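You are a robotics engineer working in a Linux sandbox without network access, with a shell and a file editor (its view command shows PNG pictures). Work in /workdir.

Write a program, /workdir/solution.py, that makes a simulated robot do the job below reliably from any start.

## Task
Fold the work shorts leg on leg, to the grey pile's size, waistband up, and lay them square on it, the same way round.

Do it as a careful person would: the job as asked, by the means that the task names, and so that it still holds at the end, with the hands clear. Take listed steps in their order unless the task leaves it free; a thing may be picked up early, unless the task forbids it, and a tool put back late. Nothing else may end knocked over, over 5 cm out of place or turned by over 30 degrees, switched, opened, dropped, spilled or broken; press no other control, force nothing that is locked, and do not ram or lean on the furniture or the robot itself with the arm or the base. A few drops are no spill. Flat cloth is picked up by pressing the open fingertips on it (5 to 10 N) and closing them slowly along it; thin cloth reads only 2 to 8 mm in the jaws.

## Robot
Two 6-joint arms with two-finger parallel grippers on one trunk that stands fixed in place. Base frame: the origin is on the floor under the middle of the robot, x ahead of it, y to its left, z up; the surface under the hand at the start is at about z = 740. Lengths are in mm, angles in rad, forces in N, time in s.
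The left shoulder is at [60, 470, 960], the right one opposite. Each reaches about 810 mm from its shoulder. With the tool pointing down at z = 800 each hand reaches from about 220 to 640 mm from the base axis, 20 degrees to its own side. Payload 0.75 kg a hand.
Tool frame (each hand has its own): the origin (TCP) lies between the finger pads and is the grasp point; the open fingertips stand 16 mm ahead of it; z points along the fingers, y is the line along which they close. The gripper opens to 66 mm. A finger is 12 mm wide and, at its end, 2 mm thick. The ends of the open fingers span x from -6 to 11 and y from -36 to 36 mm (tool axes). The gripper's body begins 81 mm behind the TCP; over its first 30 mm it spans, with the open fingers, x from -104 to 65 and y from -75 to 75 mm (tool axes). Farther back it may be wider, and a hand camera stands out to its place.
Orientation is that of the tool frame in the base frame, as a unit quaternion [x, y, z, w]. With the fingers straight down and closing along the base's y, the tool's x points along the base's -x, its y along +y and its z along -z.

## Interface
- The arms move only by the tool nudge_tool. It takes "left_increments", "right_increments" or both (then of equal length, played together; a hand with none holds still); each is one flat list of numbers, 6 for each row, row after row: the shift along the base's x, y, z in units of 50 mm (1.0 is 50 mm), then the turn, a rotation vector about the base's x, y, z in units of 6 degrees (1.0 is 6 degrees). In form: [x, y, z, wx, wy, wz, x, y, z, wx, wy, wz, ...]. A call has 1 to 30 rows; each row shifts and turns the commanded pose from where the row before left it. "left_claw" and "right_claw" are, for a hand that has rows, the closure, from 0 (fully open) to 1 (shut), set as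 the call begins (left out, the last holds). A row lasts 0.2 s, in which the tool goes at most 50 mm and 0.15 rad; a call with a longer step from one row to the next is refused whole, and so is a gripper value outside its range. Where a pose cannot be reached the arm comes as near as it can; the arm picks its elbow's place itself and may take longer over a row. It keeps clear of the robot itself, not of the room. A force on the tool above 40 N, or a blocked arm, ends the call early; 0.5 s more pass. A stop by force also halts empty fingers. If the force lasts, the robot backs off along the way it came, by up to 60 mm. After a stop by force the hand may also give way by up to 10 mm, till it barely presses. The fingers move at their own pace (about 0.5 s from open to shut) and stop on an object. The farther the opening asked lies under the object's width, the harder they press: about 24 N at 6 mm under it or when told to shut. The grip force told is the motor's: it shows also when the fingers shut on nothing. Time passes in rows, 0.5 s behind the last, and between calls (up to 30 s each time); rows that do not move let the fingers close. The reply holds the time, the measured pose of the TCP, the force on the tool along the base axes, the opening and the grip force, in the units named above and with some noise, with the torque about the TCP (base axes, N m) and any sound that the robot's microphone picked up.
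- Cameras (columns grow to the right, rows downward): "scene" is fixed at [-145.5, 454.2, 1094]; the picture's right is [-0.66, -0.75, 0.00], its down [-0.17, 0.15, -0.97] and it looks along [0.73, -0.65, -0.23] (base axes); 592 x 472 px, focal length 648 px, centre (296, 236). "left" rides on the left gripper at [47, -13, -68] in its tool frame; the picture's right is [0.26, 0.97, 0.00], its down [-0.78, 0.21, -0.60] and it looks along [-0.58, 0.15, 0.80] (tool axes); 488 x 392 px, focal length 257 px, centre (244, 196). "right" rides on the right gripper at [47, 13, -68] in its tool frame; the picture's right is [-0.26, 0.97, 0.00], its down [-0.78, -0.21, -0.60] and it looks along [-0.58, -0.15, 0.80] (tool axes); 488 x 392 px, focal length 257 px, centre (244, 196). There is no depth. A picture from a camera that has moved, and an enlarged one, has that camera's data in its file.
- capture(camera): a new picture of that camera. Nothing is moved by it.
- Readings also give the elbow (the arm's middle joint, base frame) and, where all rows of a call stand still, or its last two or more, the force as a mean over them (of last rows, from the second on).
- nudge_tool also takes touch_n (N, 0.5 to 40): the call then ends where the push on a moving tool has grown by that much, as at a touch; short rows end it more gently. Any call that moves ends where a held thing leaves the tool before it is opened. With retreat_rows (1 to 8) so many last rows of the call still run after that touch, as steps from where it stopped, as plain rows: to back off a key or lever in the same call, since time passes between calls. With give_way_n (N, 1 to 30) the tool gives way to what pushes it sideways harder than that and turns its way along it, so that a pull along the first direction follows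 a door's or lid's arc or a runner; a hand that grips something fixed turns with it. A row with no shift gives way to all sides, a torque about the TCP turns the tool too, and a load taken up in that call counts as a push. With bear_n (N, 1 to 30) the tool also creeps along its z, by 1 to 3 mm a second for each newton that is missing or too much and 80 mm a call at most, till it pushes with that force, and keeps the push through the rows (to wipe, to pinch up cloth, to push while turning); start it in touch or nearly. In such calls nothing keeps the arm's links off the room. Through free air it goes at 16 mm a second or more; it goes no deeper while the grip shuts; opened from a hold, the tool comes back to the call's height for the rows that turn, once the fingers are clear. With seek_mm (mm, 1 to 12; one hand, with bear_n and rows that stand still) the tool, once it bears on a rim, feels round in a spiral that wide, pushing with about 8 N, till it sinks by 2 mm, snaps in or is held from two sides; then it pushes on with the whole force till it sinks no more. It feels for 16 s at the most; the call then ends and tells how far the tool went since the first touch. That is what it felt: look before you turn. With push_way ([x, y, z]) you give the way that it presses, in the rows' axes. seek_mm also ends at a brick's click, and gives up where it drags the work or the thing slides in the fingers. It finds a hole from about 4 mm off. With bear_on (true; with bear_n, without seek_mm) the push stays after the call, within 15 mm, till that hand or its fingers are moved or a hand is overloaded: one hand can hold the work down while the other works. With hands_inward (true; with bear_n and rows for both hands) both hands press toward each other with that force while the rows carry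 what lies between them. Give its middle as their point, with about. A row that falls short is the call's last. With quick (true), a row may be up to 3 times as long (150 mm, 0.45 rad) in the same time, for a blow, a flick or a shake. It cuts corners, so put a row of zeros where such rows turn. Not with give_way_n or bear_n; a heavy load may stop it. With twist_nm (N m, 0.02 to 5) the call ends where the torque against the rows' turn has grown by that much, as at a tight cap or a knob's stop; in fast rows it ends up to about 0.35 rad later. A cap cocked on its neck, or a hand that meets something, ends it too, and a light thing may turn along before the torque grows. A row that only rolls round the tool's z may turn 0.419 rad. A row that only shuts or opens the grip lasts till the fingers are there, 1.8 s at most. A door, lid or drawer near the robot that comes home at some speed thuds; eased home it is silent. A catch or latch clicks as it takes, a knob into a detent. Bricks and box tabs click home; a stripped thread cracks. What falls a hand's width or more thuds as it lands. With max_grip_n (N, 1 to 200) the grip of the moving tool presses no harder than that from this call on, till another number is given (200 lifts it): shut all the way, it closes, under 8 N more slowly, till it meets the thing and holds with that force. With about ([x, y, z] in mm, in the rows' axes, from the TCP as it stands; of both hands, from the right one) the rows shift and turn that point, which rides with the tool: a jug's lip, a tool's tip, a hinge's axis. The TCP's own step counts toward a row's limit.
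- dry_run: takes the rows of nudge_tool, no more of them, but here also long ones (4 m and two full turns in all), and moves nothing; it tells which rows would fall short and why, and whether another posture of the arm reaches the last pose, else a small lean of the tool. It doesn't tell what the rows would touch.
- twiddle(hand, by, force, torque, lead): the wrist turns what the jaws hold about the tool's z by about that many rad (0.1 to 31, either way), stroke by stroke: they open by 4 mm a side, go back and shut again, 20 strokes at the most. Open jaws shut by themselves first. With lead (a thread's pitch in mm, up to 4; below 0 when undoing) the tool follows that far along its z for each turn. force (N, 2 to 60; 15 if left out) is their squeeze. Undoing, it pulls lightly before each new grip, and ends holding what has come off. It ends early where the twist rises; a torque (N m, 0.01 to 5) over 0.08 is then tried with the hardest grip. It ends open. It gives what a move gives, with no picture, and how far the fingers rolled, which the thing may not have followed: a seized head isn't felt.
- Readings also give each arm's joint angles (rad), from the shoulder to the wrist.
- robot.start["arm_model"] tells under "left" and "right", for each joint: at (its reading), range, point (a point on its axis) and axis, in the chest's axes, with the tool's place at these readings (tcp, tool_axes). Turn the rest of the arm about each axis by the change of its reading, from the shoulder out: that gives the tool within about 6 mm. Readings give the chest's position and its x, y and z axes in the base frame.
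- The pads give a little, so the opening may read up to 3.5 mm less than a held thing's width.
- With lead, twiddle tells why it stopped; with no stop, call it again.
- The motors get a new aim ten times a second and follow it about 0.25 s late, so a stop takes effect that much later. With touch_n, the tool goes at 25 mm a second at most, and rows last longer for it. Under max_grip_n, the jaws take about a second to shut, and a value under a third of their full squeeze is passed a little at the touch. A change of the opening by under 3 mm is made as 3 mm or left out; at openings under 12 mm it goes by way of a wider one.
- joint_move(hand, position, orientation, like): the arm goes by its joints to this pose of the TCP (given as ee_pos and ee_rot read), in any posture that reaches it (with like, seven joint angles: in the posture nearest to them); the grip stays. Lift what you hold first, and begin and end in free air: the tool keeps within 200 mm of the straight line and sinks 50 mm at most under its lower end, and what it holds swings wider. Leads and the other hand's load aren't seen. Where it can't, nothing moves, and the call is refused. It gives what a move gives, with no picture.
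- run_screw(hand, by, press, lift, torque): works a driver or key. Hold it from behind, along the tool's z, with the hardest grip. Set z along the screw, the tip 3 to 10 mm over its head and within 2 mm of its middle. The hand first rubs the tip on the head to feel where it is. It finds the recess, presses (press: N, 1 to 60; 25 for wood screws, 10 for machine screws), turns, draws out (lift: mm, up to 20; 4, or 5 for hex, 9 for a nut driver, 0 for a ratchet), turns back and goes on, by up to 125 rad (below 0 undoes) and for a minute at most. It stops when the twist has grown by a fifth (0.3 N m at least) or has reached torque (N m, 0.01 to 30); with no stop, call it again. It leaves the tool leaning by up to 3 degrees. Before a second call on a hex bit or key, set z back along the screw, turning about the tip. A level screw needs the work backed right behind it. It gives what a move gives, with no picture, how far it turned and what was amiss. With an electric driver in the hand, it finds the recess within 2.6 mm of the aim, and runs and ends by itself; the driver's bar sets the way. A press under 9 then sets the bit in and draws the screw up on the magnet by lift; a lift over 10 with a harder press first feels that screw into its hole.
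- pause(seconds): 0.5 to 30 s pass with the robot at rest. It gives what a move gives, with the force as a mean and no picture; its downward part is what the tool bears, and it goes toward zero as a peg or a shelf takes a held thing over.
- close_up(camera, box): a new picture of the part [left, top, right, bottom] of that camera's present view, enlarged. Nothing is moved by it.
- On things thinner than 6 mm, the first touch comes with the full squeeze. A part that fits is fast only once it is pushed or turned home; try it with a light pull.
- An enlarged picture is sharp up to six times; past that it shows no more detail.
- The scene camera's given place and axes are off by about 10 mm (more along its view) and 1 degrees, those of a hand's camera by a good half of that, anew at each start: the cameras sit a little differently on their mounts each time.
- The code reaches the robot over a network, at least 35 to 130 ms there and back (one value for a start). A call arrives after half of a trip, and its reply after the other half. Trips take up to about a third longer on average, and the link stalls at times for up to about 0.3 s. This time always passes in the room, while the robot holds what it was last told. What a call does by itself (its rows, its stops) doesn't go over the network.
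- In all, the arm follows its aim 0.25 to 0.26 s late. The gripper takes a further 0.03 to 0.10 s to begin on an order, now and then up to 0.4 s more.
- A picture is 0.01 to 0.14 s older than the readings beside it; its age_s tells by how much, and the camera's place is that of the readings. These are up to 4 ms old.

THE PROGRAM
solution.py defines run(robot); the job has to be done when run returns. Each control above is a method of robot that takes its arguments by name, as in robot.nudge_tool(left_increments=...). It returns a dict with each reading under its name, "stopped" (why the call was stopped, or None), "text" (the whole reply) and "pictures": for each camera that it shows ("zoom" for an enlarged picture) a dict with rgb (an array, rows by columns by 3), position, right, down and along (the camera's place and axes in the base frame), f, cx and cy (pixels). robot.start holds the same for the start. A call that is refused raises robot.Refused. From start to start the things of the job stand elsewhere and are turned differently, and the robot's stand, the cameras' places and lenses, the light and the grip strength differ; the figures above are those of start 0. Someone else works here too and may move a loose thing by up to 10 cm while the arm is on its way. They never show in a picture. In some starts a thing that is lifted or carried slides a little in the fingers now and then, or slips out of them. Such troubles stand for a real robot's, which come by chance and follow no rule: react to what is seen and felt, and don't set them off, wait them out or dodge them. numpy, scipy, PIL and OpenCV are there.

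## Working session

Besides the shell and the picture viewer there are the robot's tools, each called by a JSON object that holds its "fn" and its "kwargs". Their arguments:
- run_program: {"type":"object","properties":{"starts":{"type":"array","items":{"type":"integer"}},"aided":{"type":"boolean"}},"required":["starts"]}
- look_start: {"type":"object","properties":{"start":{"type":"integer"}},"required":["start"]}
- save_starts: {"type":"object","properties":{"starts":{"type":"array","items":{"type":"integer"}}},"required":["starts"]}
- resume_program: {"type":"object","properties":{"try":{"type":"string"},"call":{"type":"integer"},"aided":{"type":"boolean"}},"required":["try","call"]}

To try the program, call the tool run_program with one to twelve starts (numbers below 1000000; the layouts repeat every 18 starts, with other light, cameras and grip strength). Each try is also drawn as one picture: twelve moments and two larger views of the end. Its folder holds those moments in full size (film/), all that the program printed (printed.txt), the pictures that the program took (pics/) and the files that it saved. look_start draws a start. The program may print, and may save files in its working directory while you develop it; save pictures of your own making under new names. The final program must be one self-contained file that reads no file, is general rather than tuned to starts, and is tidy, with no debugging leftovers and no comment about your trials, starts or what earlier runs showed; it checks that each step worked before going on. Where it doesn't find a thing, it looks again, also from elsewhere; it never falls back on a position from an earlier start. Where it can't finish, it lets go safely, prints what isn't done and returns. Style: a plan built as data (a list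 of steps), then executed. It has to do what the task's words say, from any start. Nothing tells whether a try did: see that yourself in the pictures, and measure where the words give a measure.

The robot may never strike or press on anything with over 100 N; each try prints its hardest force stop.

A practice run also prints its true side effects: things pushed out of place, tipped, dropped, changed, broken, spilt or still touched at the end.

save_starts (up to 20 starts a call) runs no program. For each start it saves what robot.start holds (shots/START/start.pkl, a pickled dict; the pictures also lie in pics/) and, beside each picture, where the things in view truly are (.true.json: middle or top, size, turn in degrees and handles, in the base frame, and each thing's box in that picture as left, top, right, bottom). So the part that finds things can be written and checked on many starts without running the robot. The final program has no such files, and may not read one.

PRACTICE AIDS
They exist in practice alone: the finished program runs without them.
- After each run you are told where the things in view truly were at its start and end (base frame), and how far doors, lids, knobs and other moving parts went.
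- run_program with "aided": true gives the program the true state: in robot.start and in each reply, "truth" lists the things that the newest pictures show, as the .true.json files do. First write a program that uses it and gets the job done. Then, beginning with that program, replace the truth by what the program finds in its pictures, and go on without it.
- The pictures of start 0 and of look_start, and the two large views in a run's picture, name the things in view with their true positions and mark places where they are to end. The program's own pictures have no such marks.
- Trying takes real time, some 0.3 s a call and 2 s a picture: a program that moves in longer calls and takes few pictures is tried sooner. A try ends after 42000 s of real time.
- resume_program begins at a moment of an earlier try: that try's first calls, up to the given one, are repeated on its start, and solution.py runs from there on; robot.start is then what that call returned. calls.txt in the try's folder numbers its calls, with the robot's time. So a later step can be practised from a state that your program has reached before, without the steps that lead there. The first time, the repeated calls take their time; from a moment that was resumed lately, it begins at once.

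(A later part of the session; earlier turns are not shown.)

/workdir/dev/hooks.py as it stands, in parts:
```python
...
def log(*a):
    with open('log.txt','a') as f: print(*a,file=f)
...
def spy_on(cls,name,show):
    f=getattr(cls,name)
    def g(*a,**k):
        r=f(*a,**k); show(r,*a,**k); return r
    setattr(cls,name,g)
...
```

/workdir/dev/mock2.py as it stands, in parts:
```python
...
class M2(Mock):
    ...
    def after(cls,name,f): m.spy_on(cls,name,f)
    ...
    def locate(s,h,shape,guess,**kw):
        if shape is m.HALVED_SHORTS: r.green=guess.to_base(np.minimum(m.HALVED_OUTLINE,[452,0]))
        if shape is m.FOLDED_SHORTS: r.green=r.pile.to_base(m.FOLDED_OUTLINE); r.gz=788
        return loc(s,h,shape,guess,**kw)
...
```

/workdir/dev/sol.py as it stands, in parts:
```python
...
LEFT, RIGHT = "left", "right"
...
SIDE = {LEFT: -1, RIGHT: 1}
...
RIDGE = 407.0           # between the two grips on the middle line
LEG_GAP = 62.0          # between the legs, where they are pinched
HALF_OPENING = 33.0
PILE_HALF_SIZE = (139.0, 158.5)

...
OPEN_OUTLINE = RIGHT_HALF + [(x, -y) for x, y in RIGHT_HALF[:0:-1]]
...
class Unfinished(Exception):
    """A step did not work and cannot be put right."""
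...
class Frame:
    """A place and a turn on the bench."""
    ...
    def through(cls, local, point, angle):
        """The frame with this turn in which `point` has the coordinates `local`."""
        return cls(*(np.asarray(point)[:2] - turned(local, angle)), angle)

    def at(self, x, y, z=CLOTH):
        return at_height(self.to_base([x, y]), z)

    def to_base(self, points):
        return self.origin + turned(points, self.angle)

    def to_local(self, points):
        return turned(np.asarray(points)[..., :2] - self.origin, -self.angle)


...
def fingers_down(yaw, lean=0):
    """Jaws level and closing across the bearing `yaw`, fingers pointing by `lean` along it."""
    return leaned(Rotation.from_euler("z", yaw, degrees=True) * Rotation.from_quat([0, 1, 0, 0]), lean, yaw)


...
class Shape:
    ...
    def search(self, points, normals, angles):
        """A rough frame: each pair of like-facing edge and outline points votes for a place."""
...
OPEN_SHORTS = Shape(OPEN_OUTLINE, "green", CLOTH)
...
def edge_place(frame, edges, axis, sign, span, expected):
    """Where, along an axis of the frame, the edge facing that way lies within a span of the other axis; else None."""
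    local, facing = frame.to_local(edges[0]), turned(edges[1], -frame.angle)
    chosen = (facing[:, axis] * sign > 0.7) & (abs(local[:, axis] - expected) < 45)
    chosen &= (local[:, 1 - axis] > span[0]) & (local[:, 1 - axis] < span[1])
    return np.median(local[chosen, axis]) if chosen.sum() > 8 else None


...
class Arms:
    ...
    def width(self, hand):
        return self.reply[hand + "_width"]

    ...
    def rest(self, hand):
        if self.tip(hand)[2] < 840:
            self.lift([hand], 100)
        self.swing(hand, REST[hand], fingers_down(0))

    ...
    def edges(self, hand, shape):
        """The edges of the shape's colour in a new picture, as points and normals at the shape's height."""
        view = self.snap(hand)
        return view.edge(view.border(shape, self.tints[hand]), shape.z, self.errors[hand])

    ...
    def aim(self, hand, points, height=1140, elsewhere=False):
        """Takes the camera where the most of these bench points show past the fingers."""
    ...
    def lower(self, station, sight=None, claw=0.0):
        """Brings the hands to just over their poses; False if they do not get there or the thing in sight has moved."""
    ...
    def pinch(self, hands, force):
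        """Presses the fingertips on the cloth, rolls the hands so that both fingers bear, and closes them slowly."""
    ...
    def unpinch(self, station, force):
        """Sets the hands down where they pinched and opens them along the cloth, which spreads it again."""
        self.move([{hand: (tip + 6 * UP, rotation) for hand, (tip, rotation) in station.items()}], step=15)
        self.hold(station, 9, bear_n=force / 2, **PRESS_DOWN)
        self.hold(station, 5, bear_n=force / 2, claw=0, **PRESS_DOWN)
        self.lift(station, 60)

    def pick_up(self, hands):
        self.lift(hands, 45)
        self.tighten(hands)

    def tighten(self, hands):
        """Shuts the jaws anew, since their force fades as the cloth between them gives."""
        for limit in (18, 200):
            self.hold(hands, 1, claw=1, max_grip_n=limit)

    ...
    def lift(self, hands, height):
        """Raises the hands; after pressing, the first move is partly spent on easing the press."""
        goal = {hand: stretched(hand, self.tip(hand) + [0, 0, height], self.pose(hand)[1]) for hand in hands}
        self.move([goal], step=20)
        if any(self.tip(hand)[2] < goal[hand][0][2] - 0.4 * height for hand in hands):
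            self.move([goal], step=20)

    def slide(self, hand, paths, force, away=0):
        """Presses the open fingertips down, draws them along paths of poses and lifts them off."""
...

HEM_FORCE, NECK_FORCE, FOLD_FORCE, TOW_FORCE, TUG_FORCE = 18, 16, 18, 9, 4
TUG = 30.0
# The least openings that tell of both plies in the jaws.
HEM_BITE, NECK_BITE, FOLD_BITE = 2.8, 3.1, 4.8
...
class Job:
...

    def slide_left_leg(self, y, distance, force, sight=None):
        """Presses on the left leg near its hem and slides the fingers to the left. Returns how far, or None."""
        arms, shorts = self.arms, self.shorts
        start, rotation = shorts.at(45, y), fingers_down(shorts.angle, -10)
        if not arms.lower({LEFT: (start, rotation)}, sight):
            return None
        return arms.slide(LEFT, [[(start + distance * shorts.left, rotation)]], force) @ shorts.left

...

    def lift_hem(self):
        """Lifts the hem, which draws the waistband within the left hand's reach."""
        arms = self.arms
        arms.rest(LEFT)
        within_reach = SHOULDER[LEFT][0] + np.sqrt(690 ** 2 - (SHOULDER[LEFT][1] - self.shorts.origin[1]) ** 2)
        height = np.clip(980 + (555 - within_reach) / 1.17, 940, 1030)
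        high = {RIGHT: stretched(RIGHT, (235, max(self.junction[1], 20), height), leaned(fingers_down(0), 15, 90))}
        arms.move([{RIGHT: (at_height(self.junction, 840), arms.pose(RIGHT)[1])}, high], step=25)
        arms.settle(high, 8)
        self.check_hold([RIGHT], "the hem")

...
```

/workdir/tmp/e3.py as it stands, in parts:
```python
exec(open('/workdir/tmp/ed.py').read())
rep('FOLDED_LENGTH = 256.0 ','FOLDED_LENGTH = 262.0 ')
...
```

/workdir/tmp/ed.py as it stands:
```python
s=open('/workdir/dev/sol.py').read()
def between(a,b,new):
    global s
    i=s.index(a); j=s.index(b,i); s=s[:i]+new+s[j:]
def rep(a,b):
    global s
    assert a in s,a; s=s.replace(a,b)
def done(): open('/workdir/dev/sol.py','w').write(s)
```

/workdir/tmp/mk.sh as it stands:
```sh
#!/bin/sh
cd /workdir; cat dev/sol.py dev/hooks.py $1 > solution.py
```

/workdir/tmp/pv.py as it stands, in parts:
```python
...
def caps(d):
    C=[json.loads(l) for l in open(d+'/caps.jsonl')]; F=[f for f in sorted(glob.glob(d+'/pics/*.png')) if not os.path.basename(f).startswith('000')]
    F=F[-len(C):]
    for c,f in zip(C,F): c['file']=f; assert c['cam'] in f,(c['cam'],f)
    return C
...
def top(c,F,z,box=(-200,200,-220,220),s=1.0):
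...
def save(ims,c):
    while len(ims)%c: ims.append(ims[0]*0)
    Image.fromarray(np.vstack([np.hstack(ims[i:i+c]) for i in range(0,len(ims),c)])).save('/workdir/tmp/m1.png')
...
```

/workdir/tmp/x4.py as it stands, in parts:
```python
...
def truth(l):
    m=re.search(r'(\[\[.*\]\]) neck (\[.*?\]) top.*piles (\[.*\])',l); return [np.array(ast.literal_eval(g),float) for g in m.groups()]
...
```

```bash
cd /workdir && cp dev/sol.py dev/sol_052.py && cat > tmp/p1.py <<'EOF'
exec(open('/workdir/tmp/ed.py').read())
rep('''    chosen = (facing[:, axis] * sign > 0.7) & (abs(local[:, axis] - expected) < 45)''','''    chosen = (facing[:, axis] * sign > 0.7) & (abs(local[:, axis] - expected) < 70)''')
between('    def slide_left_leg(','    def lift_hem(','''    def slide_leg(self, hand, y, distance, force, sight=None):
        """Presses on the hand's leg, y from the middle line, and slides it outward. Returns how far, or None."""
        arms, shorts = self.arms, self.shorts
        outward = -SIDE[hand] * shorts.left
        start, rotation = shorts.at(45, 0) + y * outward, fingers_down(shorts.angle, -10)
        if not arms.lower({hand: (start, rotation)}, sight):
            return None
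        return arms.slide(hand, [[(start + distance * outward, rotation)]], force) @ outward

    def leg_edge(self, hand):
        """How far from the middle line the outer edge of the hand's leg lies near the hem."""
        arms, shorts, sign = self.arms, self.shorts, -SIDE[hand]
        spots = shorts.to_base([(x, sign * y) for x in (20, 120, 260) for y in (190, 240, 290, 380)])
        for height in (1080, 1130, 1050):
            arms.aim(hand, spots, height, elsewhere=True)
            place = edge_place(shorts, arms.edges(hand, OPEN_SHORTS), 1, sign, (15, 115), sign * 260)
            if place is not None:
                return sign * place
        raise Unfinished(f"the {hand} leg cannot be made out")

    def close_legs(self):
        """Slides the left leg over until its inner edge meets the right leg's."""
        for _ in range(3):
            slid = self.slide_leg(LEFT, 85, -LEG_GAP - 8, LEG_FORCE, (OPEN_SHORTS, self.shorts))
            if slid is not None:
                break
            self.shorts = self.arms.locate(LEFT, OPEN_SHORTS, self.shorts)[0]
        if slid is None or -slid < LEG_GAP - 8:
            raise Unfinished("the legs could not be brought together")
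        self.junction = self.shorts.at(43, slid / 2)

    def spread_legs(self):
        """Draws both legs out flat again after a pinch has rucked them up."""
        for hand in (RIGHT, LEFT):
            for _ in range(2):
                edge = self.leg_edge(hand)
                if edge > LEG_EDGE - 6:
                    break
                self.slide_leg(hand, edge - 90, LEG_EDGE - edge + 4, LEG_FORCE)
            self.arms.rest(hand)

    def pinch_hem(self):
        """Pinches both legs where they meet. The left one is caught if it stays drawn in after a tug at it."""
        arms = self.arms
        for least in DRAWN_IN:
            closed = self.leg_edge(LEFT)
            station = {RIGHT: (self.junction, fingers_down(self.shorts.angle - 8, -18))}
            if not arms.lower(station):
                raise Unfinished("the hem is out of reach")
            arms.pinch([RIGHT], HEM_FORCE)
            arms.pick_up([RIGHT])
            self.slide_leg(LEFT, 165, TUG, TUG_FORCE)
            arms.tighten([RIGHT])
            if arms.width(RIGHT) > HEM_BITE and closed - self.leg_edge(LEFT) > least:
                return
            arms.unpinch(station, HEM_FORCE)
            self.spread_legs()
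            self.close_legs()
        raise Unfinished("the two legs could not be pinched together")

''')
rep('''HEM_FORCE, NECK_FORCE, FOLD_FORCE, TOW_FORCE, TUG_FORCE = 18, 16, 18, 9, 4
TUG = 30.0
''','''HEM_FORCE, NECK_FORCE, FOLD_FORCE, LEG_FORCE, TOW_FORCE, TUG_FORCE = 18, 16, 18, 7, 9, 6
TUG, DRAWN_IN = 30.0, (12, 10, 5, 0)
''')
rep('''LEG_GAP = 62.0          # between the legs, where they are pinched
''','''LEG_GAP = 62.0          # between the legs, where they are pinched
LEG_EDGE = 310.0        # middle line to a leg's outer edge, near the hem
''')
done()
EOF
python3 tmp/p1.py; grep -n "slide_left_leg\|left_edge" dev/*.py | grep -v sol_0; cat dev/mock2.py
```

```text
dev/mock2.py:42:    after(m.Job,'slide_left_leg',lambda _,j,y,d,*a:narrow(220 if y==165 else 245))
"""kinematic stand-in with flat synthetic pictures: python3 dev/mock2.py start.."""
import sys,os; sys.path.insert(0,'/workdir/dev')
from mock import *
import cv2
EXTRA={1:(393,475,-87),2:(434,474,-89),3:(353,539,-94),5:(403,530,-87),8:(341,488,-87),16:(422,450,-87)}
class M2(Mock):
    def __init__(s,k,m):
        super().__init__(k); s.m=m; t=[t for t in s.truth if t['name']=='work shorts'][0]; o=np.mean(t['own_corners'][:2],0); s.o=o
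        P=base.PILE.get(k) or EXTRA[k]; s.pile=m.Frame(P[0],P[1],P[2]+90); s.green=m.Frame(o[0],o[1],0).to_base(m.OPEN_OUTLINE)
        for h in SH: s.q[h]=m.read_joints(h,s.start)
    def reply(s):
        r=super().reply()
        for h in SH: g=-1 if h=='left' else 1; q=s.q[h]; r[h+'_joint angles']=[g*q[0],q[1],0,q[2],g*q[3],q[4],g*q[5]]
        return r
    def capture(s,camera):
        r=s.reply(); m=s.m
        if camera=='scene': return r
        p,R=s.p[camera]; off,mt=m.camera_mount(camera); c=p+R.apply(off+m.TIP); A=R.as_matrix()@mt
        U,V=np.meshgrid(np.arange(488)+.5,np.arange(392)+.5); D=np.stack([(U-244)/257,(V-196)/257,U*0+1],-1)@A.T; im=np.zeros((392,488,3),'u1')+np.array([110,115,125],'u1')
        for poly,z,col in (([(s.o[0]-38,-900),(s.o[0]+630,-900),(s.o[0]+630,720+s.o[1]),(s.o[0]-38,720+s.o[1])],740,(190,155,105)),(s.pile.to_base(m.PILE_OUTLINE),762,(100,108,118)),(s.green,getattr(s,'gz',744),(100,115,85))):
            X=c[:2]+D[...,:2]*((z-c[2])/np.minimum(D[...,2:],-1e-3)); T=cv2.fillPoly(np.zeros((2000,2000),'u1'),[np.rint(np.array(poly)+[500,1000]).astype('i4')],1)
            im[cv2.remap(T,(X[...,0]+500).astype('f4'),(X[...,1]+1000).astype('f4'),cv2.INTER_NEAREST)>0]=col
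        F=cv2.fillPoly(np.zeros((392,488),'u1'),[np.array([(0,125),(145,131),(144,160),(40,392),(0,392)]),np.array([(333,175),(488,250),(488,392),(360,392),(320,198)])],1)>0
        im[F if camera=='left' else F[:,::-1]]=(22,22,24)
        r['pictures']={camera:dict(rgb=im,position=c,right=A[:,0],down=A[:,1],along=A[:,2],f=257.,cx=244.,cy=196.)}; return r
    def nudge_tool(s,**a):
        if a.get('bear_n') and not any(np.any(a.get(h+'_increments',[0])) for h in SH):
            for h in SH:
                if h+'_increments' in a: p,R=s.p[h]; s.p[h]=(p+[0,0,744-(p+R.apply([0,0,16]))[2]],R)
        return super().nudge_tool(**a)
os.chdir('/workdir/tmp')
for k in sys.argv[1:]:
    sp=importlib.util.spec_from_file_location('sol','/workdir/solution.py'); m=importlib.util.module_from_spec(sp); sp.loader.exec_module(m)
    if os.path.exists('log.txt'): os.remove('log.txt')
    print('start',k); r=M2(int(k),m)
    def after(cls,name,f): m.spy_on(cls,name,f)
    def pulled(_,j):
        hem=j.arms.tip('right'); d=m.unit(r.o[:2]+[480,0]-hem[:2]); r.green=m.Frame.through((480,0),hem[:2]+d*(323-1.17*(hem[2]-980)),m.bearing(d)).to_base(m.OPEN_OUTLINE)
    after(m.Job,'lift_hem',pulled)
    def narrow(d):
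        r.green=m.Frame(*r.o[:2],0).to_base([(x,min(y,d+0.0*x)) for x,y in m.OPEN_OUTLINE])
    after(m.Job,'slide_left_leg',lambda _,j,y,d,*a:narrow(220 if y==165 else 245))
    loc=m.Arms.locate
    def locate(s,h,shape,guess,**kw):
        if shape is m.HALVED_SHORTS: r.green=guess.to_base(np.minimum(m.HALVED_OUTLINE,[452,0]))
        if shape is m.FOLDED_SHORTS: r.green=r.pile.to_base(m.FOLDED_OUTLINE); r.gz=788
        return loc(s,h,shape,guess,**kw)
    m.Arms.locate=locate
    after(m.Job,'push',lambda _,j,fr,of:setattr(r,'pile',m.Frame(*fr[-1].origin,fr[-1].angle+12*(fr[-1].origin[1]>fr[0].origin[1])))); after(m.Job,'lay_on_pile',lambda _,j:setattr(r,'green',r.green*0))
    m.run(r); print('  time',round(r.t),'calls',r.n)
    for l in open('log.txt'):
        if l.startswith(('FAIL','CRASH','   BERTH')) or os.environ.get('V') and not l.startswith(('#','   TRUTH','   settled')): print(l.rstrip()[:200])
        if l.startswith('CRASH'): os.system('tail -12 log.txt')
os.system('rm -f caps.jsonl state*.pkl')
```

```bash
cd /workdir && python3 - <<'EOF'
exec(open('/workdir/tmp/ed.py').read())
rep('''        self.lift(station, 60)''','''        self.lift(station, 90)''')
done()
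s=open('/workdir/dev/mock2.py').read()
s=s.replace('''    def narrow(d):
        r.green=m.Frame(*r.o[:2],0).to_base([(x,min(y,d+0.0*x)) for x,y in m.OPEN_OUTLINE])
    after(m.Job,'slide_left_leg',lambda _,j,y,d,*a:narrow(220 if y==165 else 245))''','''    E=dict(left=400,right=400,n=0)
    def narrow(h,y):
        if y==85: E['left']=245
        elif y==165: E['n']+=1; E['left']=240 if os.environ.get('RETRY') and E['n']==1 else 220; E['right']=275
        else: E[h]=400
        r.green=m.Frame(*r.o[:2],0).to_base([(x,np.clip(y,-E['right'],E['left'])) for x,y in m.OPEN_OUTLINE])
    after(m.Job,'slide_leg',lambda _,j,h,y,d,*a:narrow(h,y))''')
s=s.replace("r.green=m.Frame.through((480,0)","r.green=m.Frame.through((480,0)")
open('/workdir/dev/mock2.py','w').write(s)
EOF
cat > tmp/e_retry.py <<'EOF'
def corners(self):
    t=CUR['spy'].truth['work shorts']; return np.rint(self.shorts.to_local(np.array(t['own_corners'][:2]))).astype(int).tolist()
spy_on(Job,'leg_edge',lambda r,s,h:log('   CYC',h,'edge %.1f'%r,'w',s.arms.width(RIGHT),corners(s)))
spy_on(Job,'slide_leg',lambda r,s,h,y,d,*a:log('   CYC slid',h,round(y),round(d),r and round(r)))
EOF
tmp/mk.sh tmp/e_retry.py; RETRY=1 python3 dev/mock2.py 1 4 6 7 12 2>&1 | tail -40; grep CYC tmp/log.txt
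```

```text
start 1
  call 117: hands near 15 [529.5   6.9 864.8] [260.2  15.7 961.8]
  call 118: hands near 20 [529.7   6.7 834.9] [260.2  15.7 961.8]
  call 194: right table [ 565.9 -253.4  756.6] 737.0
  call 195: right table [ 565.9 -253.4  756.6] 737.0
  call 196: right table [ 565.9 -253.4  756.6] 737.0
  call 197: right table [ 565.9 -253.4  756.6] 737.0
  time 405 calls 236
   BERTH (393,475,3.1) (399,147,2.0)
start 4
  call 191: right table [ 544.1 -206.7  756.6] 737.0
  call 192: right table [ 544.1 -206.7  756.6] 737.0
  call 193: right table [ 544.1 -206.7  756.6] 737.0
  call 194: right table [ 544.1 -206.7  756.6] 737.0
  call 208: right platform [267.7 146.8 811.8]
  time 401 calls 233
   BERTH (501,531,0.0) (424,202,-18.0)
start 6
  call 199: right table [ 569.9 -261.2  756.6] 737.0
  call 200: right table [ 569.9 -261.2  756.6] 737.0
  call 201: right table [ 569.9 -261.2  756.6] 737.0
  call 202: right table [ 569.9 -261.2  756.6] 737.0
  time 428 calls 250
   BERTH (335,609,2.1) (389,134,8.0)
start 7
  call 191: right table [ 561.5 -237.4  756.6] 737.0
  call 192: right table [ 561.5 -237.4  756.6] 737.0
  call 193: right table [ 561.5 -237.4  756.6] 737.0
  call 194: right table [ 561.5 -237.4  756.6] 737.0
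  time 397 calls 233
   BERTH (415,435,6.0) (411,167,-6.0)
start 12
  call 115: hands near 27 [476.5 -19.6 865.6] [ 260.1   15.8 1005.7]
  call 192: right table [ 570.8 -260.5  756.6] 737.0
  call 193: right table [ 570.8 -260.5  756.6] 737.0
  call 194: right table [ 570.8 -260.5  756.6] 737.0
  call 195: right table [ 570.8 -260.5  756.6] 737.0
  time 403 calls 234
   BERTH (374,436,-3.0) (389,134,8.0)
   CYC slid left 85 -70 -70
   CYC left edge 245.2 w 66 [[0, -317], [1, 317]]
   CYC slid left 165 30 30
   CYC left edge 240.2 w 5 [[0, -317], [1, 317]]
   CYC right edge 275.2 w 66 [[0, -317], [1, 317]]
   CYC slid right 185 39 39
   CYC right edge 310.4 w 66.0 [[0, -317], [1, 317]]
   CYC left edge 240.0 w 66.0 [[0, -317], [1, 317]]
   CYC slid left 150 74 74
   CYC left edge 310.2 w 66.0 [[0, -317], [1, 317]]
   CYC slid left 85 -70 -70
   CYC left edge 245.2 w 66.0 [[0, -317], [1, 317]]
   CYC slid left 165 30 30
   CYC left edge 220.3 w 5 [[0, -317], [1, 317]]
```

```bash
cd /workdir && cat >> tmp/e_retry.py <<'EOF'
STOP='lay_leg_on_leg'
VARIANTS={k:dict(DRAWN_IN=(99,10,5,0)) for k in range(18) if k not in (13,16)}
EOF
tmp/mk.sh tmp/e_retry.py
```

```text
(no output)
```

{"fn": "run_program", "kwargs": {"starts": [139,142,161,162,163,164,165,166,168,169], "aided": true}}

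```text
start 139: the program ran to its end; ended at 463 s after 276 calls; force stops 0; side effects: none; picture: runs/053_start139/film.png
truly, at the start (base frame, mm): work shorts middle [423.0, 0.0, 743.0], its own corners (two of the hem, then the upper outer ends) [[185.0, -317.0, 746.0], [185.0, 317.0, 746.0], [665.0, 198.0, 747.0], [664.0, -195.0, 750.0]], the middle of its top edge [665.0, 0.0, 743.0], 100% lying open; scrap tray middle [280.0, -420.0, 756.0], turned -90.0 degrees
truly, at the end (base frame, mm): work shorts middle [288.0, 4.0, 733.0], its own corners (two of the hem, then the upper outer ends) [[122.0, -301.0, 694.0], [131.0, 204.0, 580.0], [462.0, 246.0, 746.0], [551.0, -133.0, 750.0]], the middle of its top edge [520.0, 58.0, 743.0], 78% lying open; folded shorts middle [336.0, 491.0, 764.0], turned -88.0 degrees; folded shorts middle [329.0, 496.0, 748.0], turned -91.0 degrees; scrap tray middle [280.0, -420.0, 756.0], turned -90.0 degrees; worn gear middle [305.0, -560.0, 782.0], turned -90.0 degrees; ratchet cover middle [305.0, -573.0, 780.0], turned -90.0 degrees; worn pawl middle [305.0, -592.0, 778.0], turned -90.0 degrees; new gear middle [500.0, -530.0, 765.0], turned -70.0 degrees
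FAIL take the hem the two legs could not be pinched together

start 142: the program ran to its end; ended at 314 s after 204 calls; force stops 0; side effects: shorts is still touched; picture: runs/053_start142/film.png
truly, at the start (base frame, mm): work shorts middle [473.0, -50.0, 743.0], its own corners (two of the hem, then the upper outer ends) [[235.0, -367.0, 746.0], [235.0, 267.0, 746.0], [715.0, 148.0, 747.0], [714.0, -245.0, 750.0]], the middle of its top edge [715.0, -50.0, 743.0], 100% lying open; scrap tray middle [330.0, -470.0, 756.0], turned -90.0 degrees; worn gear middle [355.0, -610.0, 782.0], turned -90.0 degrees; ratchet cover middle [355.0, -623.0, 780.0], turned -90.0 degrees; folded shorts middle [422.0, 450.0, 764.0], turned -87.0 degrees; new gear middle [550.0, -580.0, 765.0], turned -70.0 degrees; folded shorts middle [416.0, 455.0, 748.0], turned -90.0 degrees
truly, at the end (base frame, mm): work shorts middle [287.0, 16.0, 762.0], its own corners (two of the hem, then the upper outer ends) [[215.0, 24.0, 741.0], [191.0, -35.0, 741.0], [455.0, 148.0, 745.0], [281.0, -162.0, 749.0]], the middle of its top edge [421.0, -27.0, 742.0], 27% lying open; scrap tray middle [330.0, -470.0, 756.0], turned -90.0 degrees; worn gear middle [355.0, -610.0, 782.0], turned -90.0 degrees; ratchet cover middle [355.0, -623.0, 780.0], turned -90.0 degrees; worn pawl middle [355.0, -642.0, 778.0], turned -90.0 degrees; new gear middle [550.0, -580.0, 765.0], turned -70.0 degrees; new pawl middle [519.0, -669.0, 761.0], turned -55.0 degrees
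FAIL take the waistband the waistband was not found

start 161: the program ran to its end; ended at 240 s after 158 calls; force stops 0; side effects: none; picture: runs/053_start161/film.png
truly, at the start (base frame, mm): work shorts middle [473.0, 50.0, 743.0], its own corners (two of the hem, then the upper outer ends) [[235.0, -267.0, 746.0], [235.0, 367.0, 746.0], [715.0, 248.0, 747.0], [714.0, -145.0, 750.0]], the middle of its top edge [715.0, 50.0, 743.0], 100% lying open; scrap tray middle [330.0, -370.0, 756.0], turned -90.0 degrees; folded shorts middle [422.0, 536.0, 764.0], turned -89.0 degrees; folded shorts middle [416.0, 541.0, 748.0], turned -91.0 degrees; worn gear middle [355.0, -510.0, 782.0], turned -90.0 degrees
truly, at the end (base frame, mm): work shorts middle [425.0, 52.0, 747.0], its own corners (two of the hem, then the upper outer ends) [[463.0, -121.0, 748.0], [386.0, -225.0, 741.0], [611.0, 187.0, 741.0], [627.0, 181.0, 766.0]], the middle of its top edge [481.0, 309.0, 756.0], 48% lying open; folded shorts middle [422.0, 536.0, 764.0], turned -89.0 degrees; folded shorts middle [416.0, 541.0, 748.0], turned -91.0 degrees; scrap tray middle [330.0, -370.0, 756.0], turned -90.0 degrees

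start 162: the program ran to its end; ended at 248 s after 163 calls; force stops 0; side effects: none; picture: runs/053_start162/film.png
truly, at the start (base frame, mm): work shorts middle [423.0, 0.0, 743.0], its own corners (two of the hem, then the upper outer ends) [[185.0, -317.0, 746.0], [185.0, 317.0, 746.0], [665.0, 198.0, 747.0], [664.0, -195.0, 750.0]], the middle of its top edge [665.0, 0.0, 743.0], 100% lying open; scrap tray middle [280.0, -420.0, 756.0], turned -90.0 degrees; folded shorts middle [407.0, 490.0, 764.0], turned -92.0 degrees
truly, at the end (base frame, mm): work shorts middle [438.0, 39.0, 746.0], its own corners (two of the hem, then the upper outer ends) [[386.0, -184.0, 745.0], [395.0, -243.0, 742.0], [641.0, 172.0, 742.0], [647.0, 168.0, 758.0]], the middle of its top edge [506.0, 304.0, 754.0], 50% lying open; folded shorts middle [407.0, 490.0, 764.0], turned -92.0 degrees; folded shorts middle [401.0, 496.0, 748.0], turned -95.0 degrees

start 163: the program ran to its end; ended at 251 s after 165 calls; force stops 0; side effects: none; picture: runs/053_start163/film.png
truly, at the start (base frame, mm): work shorts middle [423.0, 0.0, 743.0], its own corners (two of the hem, then the upper outer ends) [[185.0, -317.0, 746.0], [185.0, 317.0, 746.0], [665.0, 198.0, 747.0], [664.0, -195.0, 750.0]], the middle of its top edge [665.0, 0.0, 743.0], 100% lying open; scrap tray middle [280.0, -420.0, 756.0], turned -90.0 degrees
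truly, at the end (base frame, mm): work shorts middle [438.0, 48.0, 746.0], its own corners (two of the hem, then the upper outer ends) [[386.0, -229.0, 767.0], [389.0, -237.0, 741.0], [631.0, 176.0, 741.0], [656.0, 169.0, 750.0]], the middle of its top edge [517.0, 307.0, 760.0], 51% lying open; folded shorts middle [393.0, 475.0, 764.0], turned -87.0 degrees; folded shorts middle [387.0, 480.0, 748.0], turned -90.0 degrees

start 164: the program ran to its end; ended at 257 s after 161 calls; force stops 0; side effects: none; picture: runs/053_start164/film.png
truly, at the start (base frame, mm): work shorts middle [423.0, 0.0, 743.0], its own corners (two of the hem, then the upper outer ends) [[185.0, -317.0, 746.0], [185.0, 317.0, 746.0], [665.0, 198.0, 747.0], [664.0, -195.0, 750.0]], the middle of its top edge [665.0, 0.0, 743.0], 100% lying open; scrap tray middle [280.0, -420.0, 756.0], turned -90.0 degrees; folded shorts middle [434.0, 474.0, 764.0], turned -89.0 degrees; folded shorts middle [428.0, 479.0, 748.0], turned -92.0 degrees; new gear middle [500.0, -530.0, 765.0], turned -70.0 degrees
truly, at the end (base frame, mm): work shorts middle [439.0, 39.0, 746.0], its own corners (two of the hem, then the upper outer ends) [[385.0, -240.0, 760.0], [397.0, -234.0, 741.0], [639.0, 160.0, 742.0], [657.0, 167.0, 751.0]], the middle of its top edge [515.0, 299.0, 754.0], 51% lying open; folded shorts middle [434.0, 474.0, 764.0], turned -89.0 degrees; folded shorts middle [428.0, 479.0, 748.0], turned -92.0 degrees

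start 165: the program ran to its end; ended at 259 s after 156 calls; force stops 0; side effects: none; picture: runs/053_start165/film.png
truly, at the start (base frame, mm): work shorts middle [423.0, 50.0, 743.0], its own corners (two of the hem, then the upper outer ends) [[185.0, -267.0, 746.0], [185.0, 367.0, 746.0], [665.0, 248.0, 747.0], [664.0, -145.0, 750.0]], the middle of its top edge [665.0, 50.0, 743.0], 100% lying open; scrap tray middle [280.0, -370.0, 756.0], turned -90.0 degrees
truly, at the end (base frame, mm): work shorts middle [445.0, 64.0, 746.0], its own corners (two of the hem, then the upper outer ends) [[415.0, -211.0, 742.0], [390.0, -224.0, 743.0], [640.0, 186.0, 741.0], [661.0, 194.0, 756.0]], the middle of its top edge [519.0, 328.0, 753.0], 52% lying open; folded shorts middle [353.0, 539.0, 764.0], turned -94.0 degrees; folded shorts middle [348.0, 545.0, 748.0], turned -97.0 degrees

start 166: the program ran to its end; ended at 342 s after 216 calls; force stops 0; side effects: none; picture: runs/053_start166/film.png
truly, at the start (base frame, mm): work shorts middle [473.0, 50.0, 743.0], its own corners (two of the hem, then the upper outer ends) [[235.0, -267.0, 746.0], [235.0, 367.0, 746.0], [715.0, 248.0, 747.0], [714.0, -145.0, 750.0]], the middle of its top edge [715.0, 50.0, 743.0], 100% lying open; scrap tray middle [330.0, -370.0, 756.0], turned -90.0 degrees; folded shorts middle [501.0, 531.0, 764.0], turned -90.0 degrees; folded shorts middle [495.0, 536.0, 748.0], turned -92.0 degrees
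truly, at the end (base frame, mm): work shorts middle [430.0, 37.0, 747.0], its own corners (two of the hem, then the upper outer ends) [[431.0, -209.0, 752.0], [414.0, -238.0, 742.0], [630.0, 179.0, 744.0], [629.0, 158.0, 755.0]], the middle of its top edge [493.0, 296.0, 762.0], 48% lying open; folded shorts middle [501.0, 531.0, 764.0], turned -90.0 degrees; folded shorts middle [495.0, 536.0, 748.0], turned -92.0 degrees

start 168: the program ran to its end; ended at 253 s after 168 calls; force stops 0; side effects: none; picture: runs/053_start168/film.png
truly, at the start (base frame, mm): work shorts middle [423.0, 100.0, 743.0], its own corners (two of the hem, then the upper outer ends) [[185.0, -217.0, 746.0], [185.0, 417.0, 746.0], [665.0, 298.0, 747.0], [664.0, -95.0, 750.0]], the middle of its top edge [665.0, 100.0, 743.0], 100% lying open; folded shorts middle [335.0, 610.0, 764.0], turned -88.0 degrees; folded shorts middle [329.0, 616.0, 748.0], turned -91.0 degrees; scrap tray middle [280.0, -320.0, 756.0], turned -90.0 degrees
truly, at the end (base frame, mm): work shorts middle [437.0, 70.0, 746.0], its own corners (two of the hem, then the upper outer ends) [[380.0, -216.0, 748.0], [369.0, -205.0, 741.0], [640.0, 190.0, 742.0], [655.0, 192.0, 752.0]], the middle of its top edge [520.0, 333.0, 753.0], 51% lying open; folded shorts middle [335.0, 610.0, 764.0], turned -88.0 degrees; scrap tray middle [280.0, -320.0, 756.0], turned -90.0 degrees

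start 169: the program ran to its end; ended at 208 s after 135 calls; force stops 0; side effects: shorts is still touched; picture: runs/053_start169/film.png
truly, at the start (base frame, mm): work shorts middle [473.0, -50.0, 743.0], its own corners (two of the hem, then the upper outer ends) [[235.0, -367.0, 746.0], [235.0, 267.0, 746.0], [715.0, 148.0, 747.0], [714.0, -245.0, 750.0]], the middle of its top edge [715.0, -50.0, 743.0], 100% lying open; scrap tray middle [330.0, -470.0, 756.0], turned -90.0 degrees; folded shorts middle [415.0, 436.0, 764.0], turned -84.0 degrees; folded shorts middle [408.0, 441.0, 748.0], turned -86.0 degrees
truly, at the end (base frame, mm): work shorts middle [287.0, 8.0, 762.0], its own corners (two of the hem, then the upper outer ends) [[228.0, 37.0, 741.0], [183.0, -56.0, 740.0], [470.0, 148.0, 746.0], [334.0, -190.0, 749.0]], the middle of its top edge [454.0, -36.0, 742.0], 34% lying open; scrap tray middle [330.0, -470.0, 756.0], turned -90.0 degrees; worn gear middle [355.0, -610.0, 782.0], turned -90.0 degrees; ratchet cover middle [355.0, -623.0, 780.0], turned -90.0 degrees; worn pawl middle [355.0, -642.0, 778.0], turned -90.0 degrees; new gear middle [550.0, -580.0, 765.0], turned -70.0 degrees; new pawl middle [519.0, -669.0, 761.0], turned -55.0 degrees
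FAIL take the waistband the waistband was not found
```

```bash
cd /workdir; for r in runs/053_*; do echo "== $r"; grep -h "CYC\|PROBE\|HALVED\|FAIL\|NECK" $r/log.txt | cut -c1-170; done
```

```text
== runs/053_start139
   CYC slid left 85 -70 -66
   CYC left edge 246.9 w 65.9 [[1, -318], [-43, 240]]
   CYC slid left 165 30 30
   CYC left edge 227.5 w 4.3 [[-27, -265], [-56, 202]]
   CYC right edge 270.5 w 65.9 [[-25, -269], [-56, 203]]
   CYC slid right 181 43 37
   CYC right edge 305.3 w 65.9 [[-16, -312], [-56, 203]]
   CYC left edge 229.4 w 65.9 [[-16, -312], [-56, 203]]
   CYC slid left 139 85 86
   CYC left edge 308.4 w 65.9 [[-15, -314], [-51, 301]]
   CYC slid left 85 -70 -66
   CYC left edge 248.0 w 65.9 [[-15, -314], [-81, 226]]
   CYC slid left 165 30 23
   CYC left edge 251.9 w 2.9 [[-43, -252], [-87, 227]]
   CYC right edge 263.9 w 65.9 [[-42, -263], [-86, 228]]
   CYC slid right 174 50 44
   CYC right edge 304.4 w 65.9 [[-33, -314], [-86, 230]]
   CYC left edge 251.1 w 65.9 [[-33, -314], [-86, 230]]
   CYC slid left 161 63 63
   CYC left edge 310.8 w 65.9 [[-30, -315], [-83, 304]]
   CYC slid left 85 -70 -68
   CYC left edge 245.1 w 65.9 [[-30, -315], [-79, 218]]
   CYC slid left 165 30 23
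   CYC left edge 251.7 w 3.2 [[-59, -254], [-73, 222]]
   CYC right edge 265.3 w 65.9 [[-56, -271], [-73, 224]]
   CYC slid right 175 49 43
   CYC right edge 307.6 w 65.9 [[-48, -324], [-72, 226]]
   CYC left edge 249.7 w 65.9 [[-48, -324], [-72, 226]]
   CYC slid left 160 64 64
   CYC left edge 306.2 w 65.9 [[-46, -315], [-72, 305]]
   CYC slid left 85 -70 -66
   CYC left edge 246.1 w 65.9 [[-46, -315], [-66, 215]]
   CYC slid left 165 30 26
   CYC left edge 256.9 w 3.6 [[-72, -263], [-67, 225]]
   CYC right edge 255.3 w 65.9 [[-71, -265], [-68, 227]]
   CYC slid right 165 59 52
   CYC right edge 303.4 w 65.9 [[-66, -328], [-67, 233]]
   CYC slid right 213 11 6
   CYC left edge 255.5 w 65.9 [[-65, -335], [-67, 236]]
   CYC slid left 166 58 58
   CYC left edge 307.6 w 65.9 [[-62, -300], [-69, 310]]
   CYC slid left 85 -70 -68
FAIL the two legs could not be pinched together
== runs/053_start142
   CYC slid left 85 -70 -65
   CYC left edge 244.6 w 65.9 [[5, -316], [-35, 239]]
   CYC slid left 165 30 27
   CYC left edge 224.6 w 3.4 [[-18, -269], [-55, 200]]
   CYC right edge 273.8 w 65.5 [[-16, -270], [-54, 201]]
   CYC slid right 184 40 35
   CYC right edge 307.1 w 65.5 [[-8, -311], [-54, 202]]
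   CYC left edge 226.0 w 65.5 [[-8, -311], [-54, 202]]
   CYC slid left 136 88 87
   CYC left edge 304.9 w 65.5 [[-7, -313], [-47, 304]]
   CYC slid left 85 -70 -67
   CYC left edge 242.9 w 65.5 [[-7, -313], [-73, 224]]
   CYC slid left 165 30 36
   CYC left edge 259.9 w 8.2 [[-25, -270], [-78, 241]]
   CYC right edge 273.1 w 65.9 [[-24, -272], [-78, 241]]
   CYC slid right 183 41 34
   CYC right edge 306.2 w 65.9 [[-15, -315], [-78, 241]]
   CYC left edge 261.4 w 65.9 [[-15, -315], [-78, 241]]
   CYC slid left 171 53 46
   CYC left edge 303.4 w 65.9 [[-14, -315], [-79, 296]]
   CYC slid left 213 11 5
   CYC slid left 85 -70 -69
   CYC left edge 238.0 w 65.9 [[-13, -316], [-69, 209]]
   CYC slid left 165 30 27
   CYC left edge 221.5 w 3.6 [[-50, -245], [-64, 158]]
FAIL the waistband was not found
== runs/053_start161
   CYC slid left 85 -70 -63
   CYC left edge 249.2 w 65.9 [[2, -317], [-44, 242]]
   CYC slid left 165 30 23
   CYC left edge 249.4 w 4.8 [[-23, -268], [-58, 238]]
   CYC right edge 269.1 w 65.5 [[-22, -268], [-68, 215]]
   CYC slid right 179 45 44
   CYC right edge 312.3 w 65.5 [[-15, -320], [-68, 215]]
   CYC left edge 232.8 w 65.5 [[-15, -320], [-68, 215]]
   CYC slid left 143 81 85
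   CYC left edge 311.2 w 65.5 [[-12, -322], [-60, 314]]
   CYC slid left 85 -70 -69
   CYC left edge 244.9 w 65.5 [[-12, -322], [-87, 223]]
   CYC slid left 165 30 27
   CYC left edge 228.9 w 5.2 [[-50, -259], [-88, 180]]
   NECK (534,46,1.0)
   PROBE hang     waist [1, 42, -170] [-5, -38, -169] neck [36, 5, 15] hem [17, 13, -262] [-111, 15, -245] span 361 w 5.2 4.8
   HALVED (169,-17,44.8) [[135, -282], [7, -301], [457, -168], [464, -183]] neck [451.  11.] top 773.0
== runs/053_start162
   CYC slid left 85 -70 -66
   CYC left edge 248.5 w 66.0 [[-7, -320], [-36, 238]]
   CYC slid left 165 30 28
   CYC left edge 221.6 w 3.7 [[-31, -271], [-59, 195]]
   CYC right edge 283.4 w 66.0 [[-25, -288], [-57, 195]]
   CYC slid right 193 31 27
   CYC right edge 308.4 w 66.0 [[-19, -320], [-57, 195]]
   CYC left edge 220.8 w 66.0 [[-19, -320], [-57, 195]]
   CYC slid left 131 93 88
   CYC left edge 301.3 w 66.0 [[-19, -320], [-45, 294]]
   CYC slid left 211 13 7
   CYC slid left 85 -70 -66
   CYC left edge 245.7 w 66.0 [[-18, -321], [-74, 222]]
   CYC slid left 165 30 27
   CYC left edge 233.0 w 4.0 [[-40, -274], [-80, 198]]
   NECK (547,12,-2.9)
   PROBE hang     waist [-17, 2, -179] [-22, -35, -170] neck [20, -5, 11] hem [-36, 18, -258] [-78, 17, -273] span 393 w 5.0 4.0
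   HALVED (177,-29,46.1) [[33, -258], [-3, -305], [466, -195], [468, -202]] neck [468.  -6.] top 770.0
== runs/053_start163
   CYC slid left 85 -70 -66
   CYC left edge 247.2 w 66.1 [[1, -317], [-34, 241]]
   CYC slid left 165 30 26
   CYC right edge 263.0 w 66.1 [[-29, -257], [-42, 250]]
   CYC slid right 173 51 44
   CYC right edge 303.6 w 66.1 [[-20, -307], [-42, 250]]
   CYC slid right 214 10 4
   CYC left edge 255.6 w 66.1 [[-19, -312], [-42, 250]]
   CYC slid left 166 58 53
   CYC left edge 303.5 w 66.1 [[-19, -312], [-32, 310]]
   CYC slid left 214 10 6
   CYC slid left 85 -70 -65
   CYC left edge 246.1 w 66.1 [[-19, -312], [-65, 234]]
   CYC slid left 165 30 29
   CYC left edge 220.1 w 3.8 [[-42, -254], [-77, 186]]
   NECK (538,-5,3.9)
   PROBE hang     waist [-12, -1, -175] [-12, -53, -176] neck [29, -7, 5] hem [-57, -19, -247] [-82, 1, -260] span 376 w 5.0 3.8
   HALVED (170,-17,43.4) [[11, -303], [7, -311], [467, -177], [480, -199]] neck [474.  -4.] top 769.0
== runs/053_start164
   CYC slid left 85 -70 -65
   CYC left edge 247.3 w 65.9 [[6, -315], [-37, 242]]
   CYC slid left 165 30 28
   CYC left edge 221.8 w 3.5 [[-18, -266], [-57, 200]]
   CYC right edge 277.8 w 65.4 [[-15, -275], [-56, 200]]
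   CYC slid right 188 36 31
   CYC right edge 307.2 w 65.4 [[-9, -310], [-56, 200]]
   CYC left edge 222.2 w 65.4 [[-9, -310], [-56, 200]]
   CYC slid left 132 92 88
   CYC left edge 301.4 w 65.4 [[-8, -310], [-49, 297]]
   CYC slid left 211 13 8
   CYC slid left 85 -70 -65
   CYC left edge 245.5 w 65.4 [[-8, -311], [-77, 226]]
   CYC slid left 165 30 29
   CYC left edge 222.3 w 3.7 [[-28, -265], [-78, 179]]
   NECK (525,6,0.3)
   PROBE hang     waist [-2, 3, -181] [6, -39, -172] neck [36, 1, 12] hem [-81, -5, -240] [-47, 15, -265] span 370 w 5.0 3.7
   HALVED (169,-23,42.0) [[15, -306], [28, -309], [471, -179], [489, -185]] neck [472.   8.] top 764.0
== runs/053_start165
   CYC slid left 85 -70 -66
   CYC left edge 247.6 w 65.9 [[2, -316], [-34, 242]]
   CYC slid left 165 30 29
   CYC left edge 224.4 w 3.5 [[-24, -264], [-55, 204]]
   CYC right edge 268.7 w 65.9 [[-23, -264], [-54, 203]]
   CYC slid right 179 45 41
   CYC right edge 308.7 w 65.9 [[-17, -312], [-54, 203]]
   CYC left edge 224.1 w 65.9 [[-17, -312], [-54, 203]]
   CYC slid left 134 90 89
   CYC left edge 304.9 w 65.9 [[-16, -314], [-43, 302]]
   CYC slid left 85 -70 -67
   CYC left edge 244.9 w 65.9 [[-16, -314], [-73, 222]]
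   CYC slid left 165 30 28
   CYC left edge 223.5 w 3.5 [[-40, -266], [-76, 182]]
   NECK (560,55,14.8)
   PROBE hang     waist [-9, 8, -174] [1, -33, -173] neck [31, 3, 15] hem [-53, 4, -257] [-75, 1, -261] span 374 w 4.6 3.5
   HALVED (174,-3,42.6) [[36, -316], [9, -309], [470, -176], [491, -185]] neck [478.  10.] top 766.0
== runs/053_start166
   CYC slid left 85 -70 -67
   CYC left edge 245.3 w 66.0 [[-4, -315], [-44, 240]]
   CYC slid left 165 30 28
   CYC left edge 224.3 w 3.6 [[-29, -260], [-64, 203]]
   CYC right edge 270.6 w 66.0 [[-27, -266], [-64, 203]]
   CYC slid right 181 43 37
   CYC right edge 305.7 w 66.0 [[-20, -309], [-64, 203]]
   CYC left edge 224.4 w 66.0 [[-20, -309], [-64, 203]]
   CYC slid left 134 90 90
   CYC left edge 305.9 w 66.0 [[-19, -311], [-57, 300]]
   CYC slid left 85 -70 -66
   CYC left edge 244.9 w 66.0 [[-19, -311], [-82, 222]]
   CYC slid left 165 30 27
   CYC left edge 235.1 w 4.0 [[-37, -261], [-84, 203]]
   CYC right edge 273.4 w 65.8 [[-37, -269], [-85, 204]]
   CYC slid right 183 41 35
   CYC right edge 306.8 w 65.8 [[-29, -313], [-85, 204]]
   CYC left edge 235.6 w 65.8 [[-29, -313], [-85, 204]]
   CYC slid left 146 78 79
   CYC left edge 308.7 w 65.8 [[-26, -312], [-83, 295]]
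   CYC slid left 85 -70 -65
   CYC left edge 246.9 w 65.8 [[-26, -312], [-76, 217]]
   CYC slid left 165 30 28
   CYC left edge 231.7 w 3.6 [[-62, -249], [-71, 183]]
   NECK (505,57,0.9)
   PROBE hang     waist [11, 12, -166] [-12, -26, -164] neck [28, 11, 21] hem [-21, -52, -252] [-36, -5, -287] span 337 w 5.0 3.6
   HALVED (168,-48,46.1) [[66, -301], [33, -309], [483, -176], [467, -189]] neck [473.   4.] top 798.0
== runs/053_start168
   CYC slid left 85 -70 -66
   CYC left edge 248.1 w 66.1 [[-9, -318], [-34, 239]]
   CYC slid left 165 30 31
   CYC left edge 229.3 w 7.0 [[-34, -267], [-53, 205]]
   CYC right edge 275.1 w 66.1 [[-31, -277], [-53, 205]]
   CYC slid right 185 39 30
   CYC right edge 305.3 w 66.1 [[-27, -313], [-53, 205]]
   CYC left edge 230.1 w 66.1 [[-27, -313], [-53, 205]]
   CYC slid left 140 84 79
   CYC left edge 300.2 w 66.1 [[-28, -314], [-44, 292]]
   CYC slid left 210 14 7
   CYC slid left 85 -70 -64
   CYC left edge 244.7 w 66.1 [[-27, -314], [-73, 221]]
   CYC slid left 165 30 29
   CYC left edge 223.3 w 6.1 [[-44, -270], [-77, 181]]
   NECK (546,117,8.1)
   PROBE hang     waist [-16, 0, -175] [-11, -31, -171] neck [17, -1, 17] hem [-88, -46, -244] [-77, 30, -262] span 375 w 5.0 5.0
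   HALVED (173,15,43.0) [[-7, -310], [-7, -295], [460, -191], [473, -200]] neck [470.  -5.] top 766.0
== runs/053_start169
   CYC slid left 85 -70 -66
   CYC left edge 245.6 w 66.0 [[-4, -315], [-43, 240]]
   CYC slid left 165 30 24
   CYC left edge 227.0 w 6.2 [[-29, -264], [-65, 204]]
   CYC right edge 270.3 w 65.5 [[-28, -264], [-65, 204]]
   CYC slid right 180 44 45
   CYC right edge 314.4 w 65.5 [[-20, -317], [-65, 204]]
   CYC left edge 226.8 w 65.5 [[-20, -317], [-65, 204]]
   CYC slid left 137 87 87
   CYC left edge 305.3 w 65.5 [[-17, -319], [-58, 302]]
   CYC slid left 85 -70 -67
   CYC left edge 242.4 w 65.5 [[-17, -319], [-83, 223]]
   CYC slid left 165 30 25
   CYC left edge 224.1 w 4.7 [[-48, -256], [-83, 181]]
FAIL the waistband was not found
```

```bash
cd /workdir && head -1 runs/053_start139/log.txt runs/053_start142/log.txt; ls runs/053_start164/pics | head -60; cat tmp/gv.py; python3 - <<'EOF'
import json
for l in open('/workdir/runs/053_start164/caps.jsonl'):
    d=json.loads(l); print(d['n'],d['cam'],d['step'],end=' | ')
EOF
```

```text
==> runs/053_start139/log.txt <==
START 8 {'DRAWN_IN': (99, 10, 5, 0)}

==> runs/053_start142/log.txt <==
START 8 {'DRAWN_IN': (99, 10, 5, 0)}
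000_left.json
000_left.png
000_right.json
000_right.png
000_scene.json
000_scene.png
003_right.json
003_right.png
006_right.json
006_right.png
009_right.json
009_right.png
011_right.json
011_right.png
013_right.json
013_right.png
017_left.json
017_left.png
019_left.json
019_left.png
022_left.json
022_left.png
024_left.json
024_left.png
027_left.json
027_left.png
029_left.json
029_left.png
032_left.json
032_left.png
034_left.json
034_left.png
043_left.json
043_left.png
071_left.json
071_left.png
079_right.json
079_right.png
089_right.json
089_right.png
093_left.json
093_left.png
103_left.json
103_left.png
114_left.json
114_left.png
122_left.json
122_left.png
149_left.json
149_left.png
153_scene.json
153_scene.png
155_left.json
155_left.png
172_scene.json
172_scene.png
181_scene.json
181_scene.png
182_left.json
182_left.png
"""gv.py STEPS RUNDIR... : right-camera top views in the garment's true frame (hem corner mean / neck), with ideal outline"""
import sys,re; sys.path.insert(0,'/workdir/tmp')
from pv import *
ims=[]
for d in sys.argv[2:]:
    C=[c for c in caps('runs/'+d) if c['cam']=='right' and c['right_ee_pos'][2]>930]
    H=re.findall(r'HALVED \(([-\d.]+),([-\d.]+),([-\d.]+)\)',open('runs/'+d+'/log.txt').read())
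    for st in sys.argv[1].split():
        L=[c for c in C if c['step']==st]; F=Frame(*map(float,H[0 if st=='lay_leg_on_leg' else -1]))
        box=(-30,520,-350,60); s=1.5
        im=top(L[0],F,746,box,s); o=np.array(HALVED_OUTLINE,float)
        cv2.polylines(im,[np.rint(np.c_[(box[3]-o[:,1])/s,(box[1]-o[:,0])/s]).astype('i4')],True,(0,0,255),1); ims.append(im)
save(ims,6)
3 right survey | 5 right survey | 7 right survey | 9 right survey | 11 right survey | 14 left survey | 16 left survey | 18 left survey | 20 left survey | 22 left survey | 24 left find_pile | 26 left find_pile | 28 left close_legs | 35 left pinch_hem | 58 left pinch_hem | 64 right pinch_hem | 72 right pinch_hem | 75 left pinch_hem | 83 left pinch_hem | 92 left pinch_hem | 99 left pinch_hem | 122 left pinch_hem | 126 scene lift_hem | 128 left pinch_waistband | 143 scene pinch_waistband | 151 scene lay_leg_on_leg | 152 left lay_leg_on_leg | 161 right lay_leg_on_leg | 
```

```bash
cd /workdir && cat tmp/pv.py; cat > tmp/hv.py <<'EOF'
"""hv.py STEP RUNDIR... : all hand pictures of a step in the open shorts' frame"""
import sys,re; sys.path.insert(0,'/workdir/tmp')
from pv import *
ims=[]
for d in sys.argv[2:]:
    C=[c for c in caps('runs/'+d) if c['cam']=='left' and c['step'] in sys.argv[1].split()]
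    F=Frame(*map(float,re.search(r'CAL \(([-\d.]+),([-\d.]+),([-\d.]+)\)',open('runs/'+d+'/log.txt').read()).groups()))
    for c in C:
        box=(-100,330,-200,340); s=1.3
        im=top(c,F,744,box,s); o=np.array(OPEN_OUTLINE,float)
        cv2.polylines(im,[np.rint(np.c_[(box[3]-o[:,1])/s,(box[1]-o[:,0])/s]).astype('i4')],True,(0,0,255),1); ims.append(im)
save(ims,4)
EOF
python3 tmp/hv.py pinch_hem 053_start164
```

```text
"""pv.py cols rundir:n[:z] ... : calibrated top views in the true pile frame (or BOX=base), with truth overlays"""
import sys,json,glob,os; sys.path.insert(0,'/workdir/dev'); sys.path.insert(0,'/workdir/tmp')
from sol import *
from PIL import Image
def load(f):
    p={k:(np.array(v) if isinstance(v,list) else v) for k,v in json.load(open(f[:-4]+'.json')).items()}
    p['rgb']=np.array(Image.open(f).convert('RGB')); return p
def caps(d):
    C=[json.loads(l) for l in open(d+'/caps.jsonl')]; F=[f for f in sorted(glob.glob(d+'/pics/*.png')) if not os.path.basename(f).startswith('000')]
    F=F[-len(C):]
    for c,f in zip(C,F): c['file']=f; assert c['cam'] in f,(c['cam'],f)
    return C
def T(c,name): return sorted([t for t in c.get('truth') or [] if t['name']==name],key=lambda t:-t['centre'][2])
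def pileframe(c):
    P=T(c,'folded shorts'); return Frame(*P[0]['centre'][:2],P[0]['yaw']+90) if P else None
def top(c,F,z,box=(-200,200,-220,220),s=1.0):
    v=View(c['cam'],load(c['file']),c); e=np.array(c['errors'][c['cam']])
    U,V=np.meshgrid(np.arange(0,489,8.),np.arange(0,393,8.)); px=np.c_[U.ravel(),V.ravel()]
    L=F.to_local(v.on_plane(px,z,e)); ok=np.abs(L).max(1)<900
    to=lambda L:np.c_[(box[3]-np.atleast_2d(L)[:,1])/s,(box[1]-np.atleast_2d(L)[:,0])/s]
    H=cv2.findHomography(px[ok]-.5,to(L[ok]))[0]
    im=cv2.warpPerspective(v.rgb,H,(int((box[3]-box[2])/s),int((box[1]-box[0])/s)),flags=cv2.INTER_CUBIC)
    im=np.clip(im*(150/np.percentile(im,80)),0,255).astype('u1')
    for t,col in zip(T(c,'folded shorts'),((255,255,0),(255,128,0))):
        f=Frame(*t['centre'][:2],t['yaw']+90); cv2.polylines(im,[np.rint(to(F.to_local(f.to_base([(139,158.5),(-139,158.5),(-139,-158.5),(139,-158.5)])))).astype('i4')],True,col,1)
    for t in T(c,'work shorts'):
        for p,col in [(p,(255,0,255)) for p in t['corners']]+[(p,(255,0,0)) for p in t['own_corners']]+[(t['neck'],(0,255,255))]:
            cv2.circle(im,tuple(int(x) for x in to(F.to_local(p))[0]),3,col,-1)
    cv2.putText(im,c['file'][5:].replace('/pics',''),(5,12),0,.4,(255,255,255))
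    return im
def save(ims,c):
    while len(ims)%c: ims.append(ims[0]*0)
    Image.fromarray(np.vstack([np.hstack(ims[i:i+c]) for i in range(0,len(ims),c)])).save('/workdir/tmp/m1.png')
if __name__=='__main__':
    ims=[]
    for a in sys.argv[2:]:
        d,n,*z=a.split(':'); c=[c for c in caps('runs/'+d) if c['n']==int(n)][0]
        ims.append(top(c,pileframe(c),float(z[0]) if z else 785,s=0.85))
    save(ims,int(sys.argv[1]))
```

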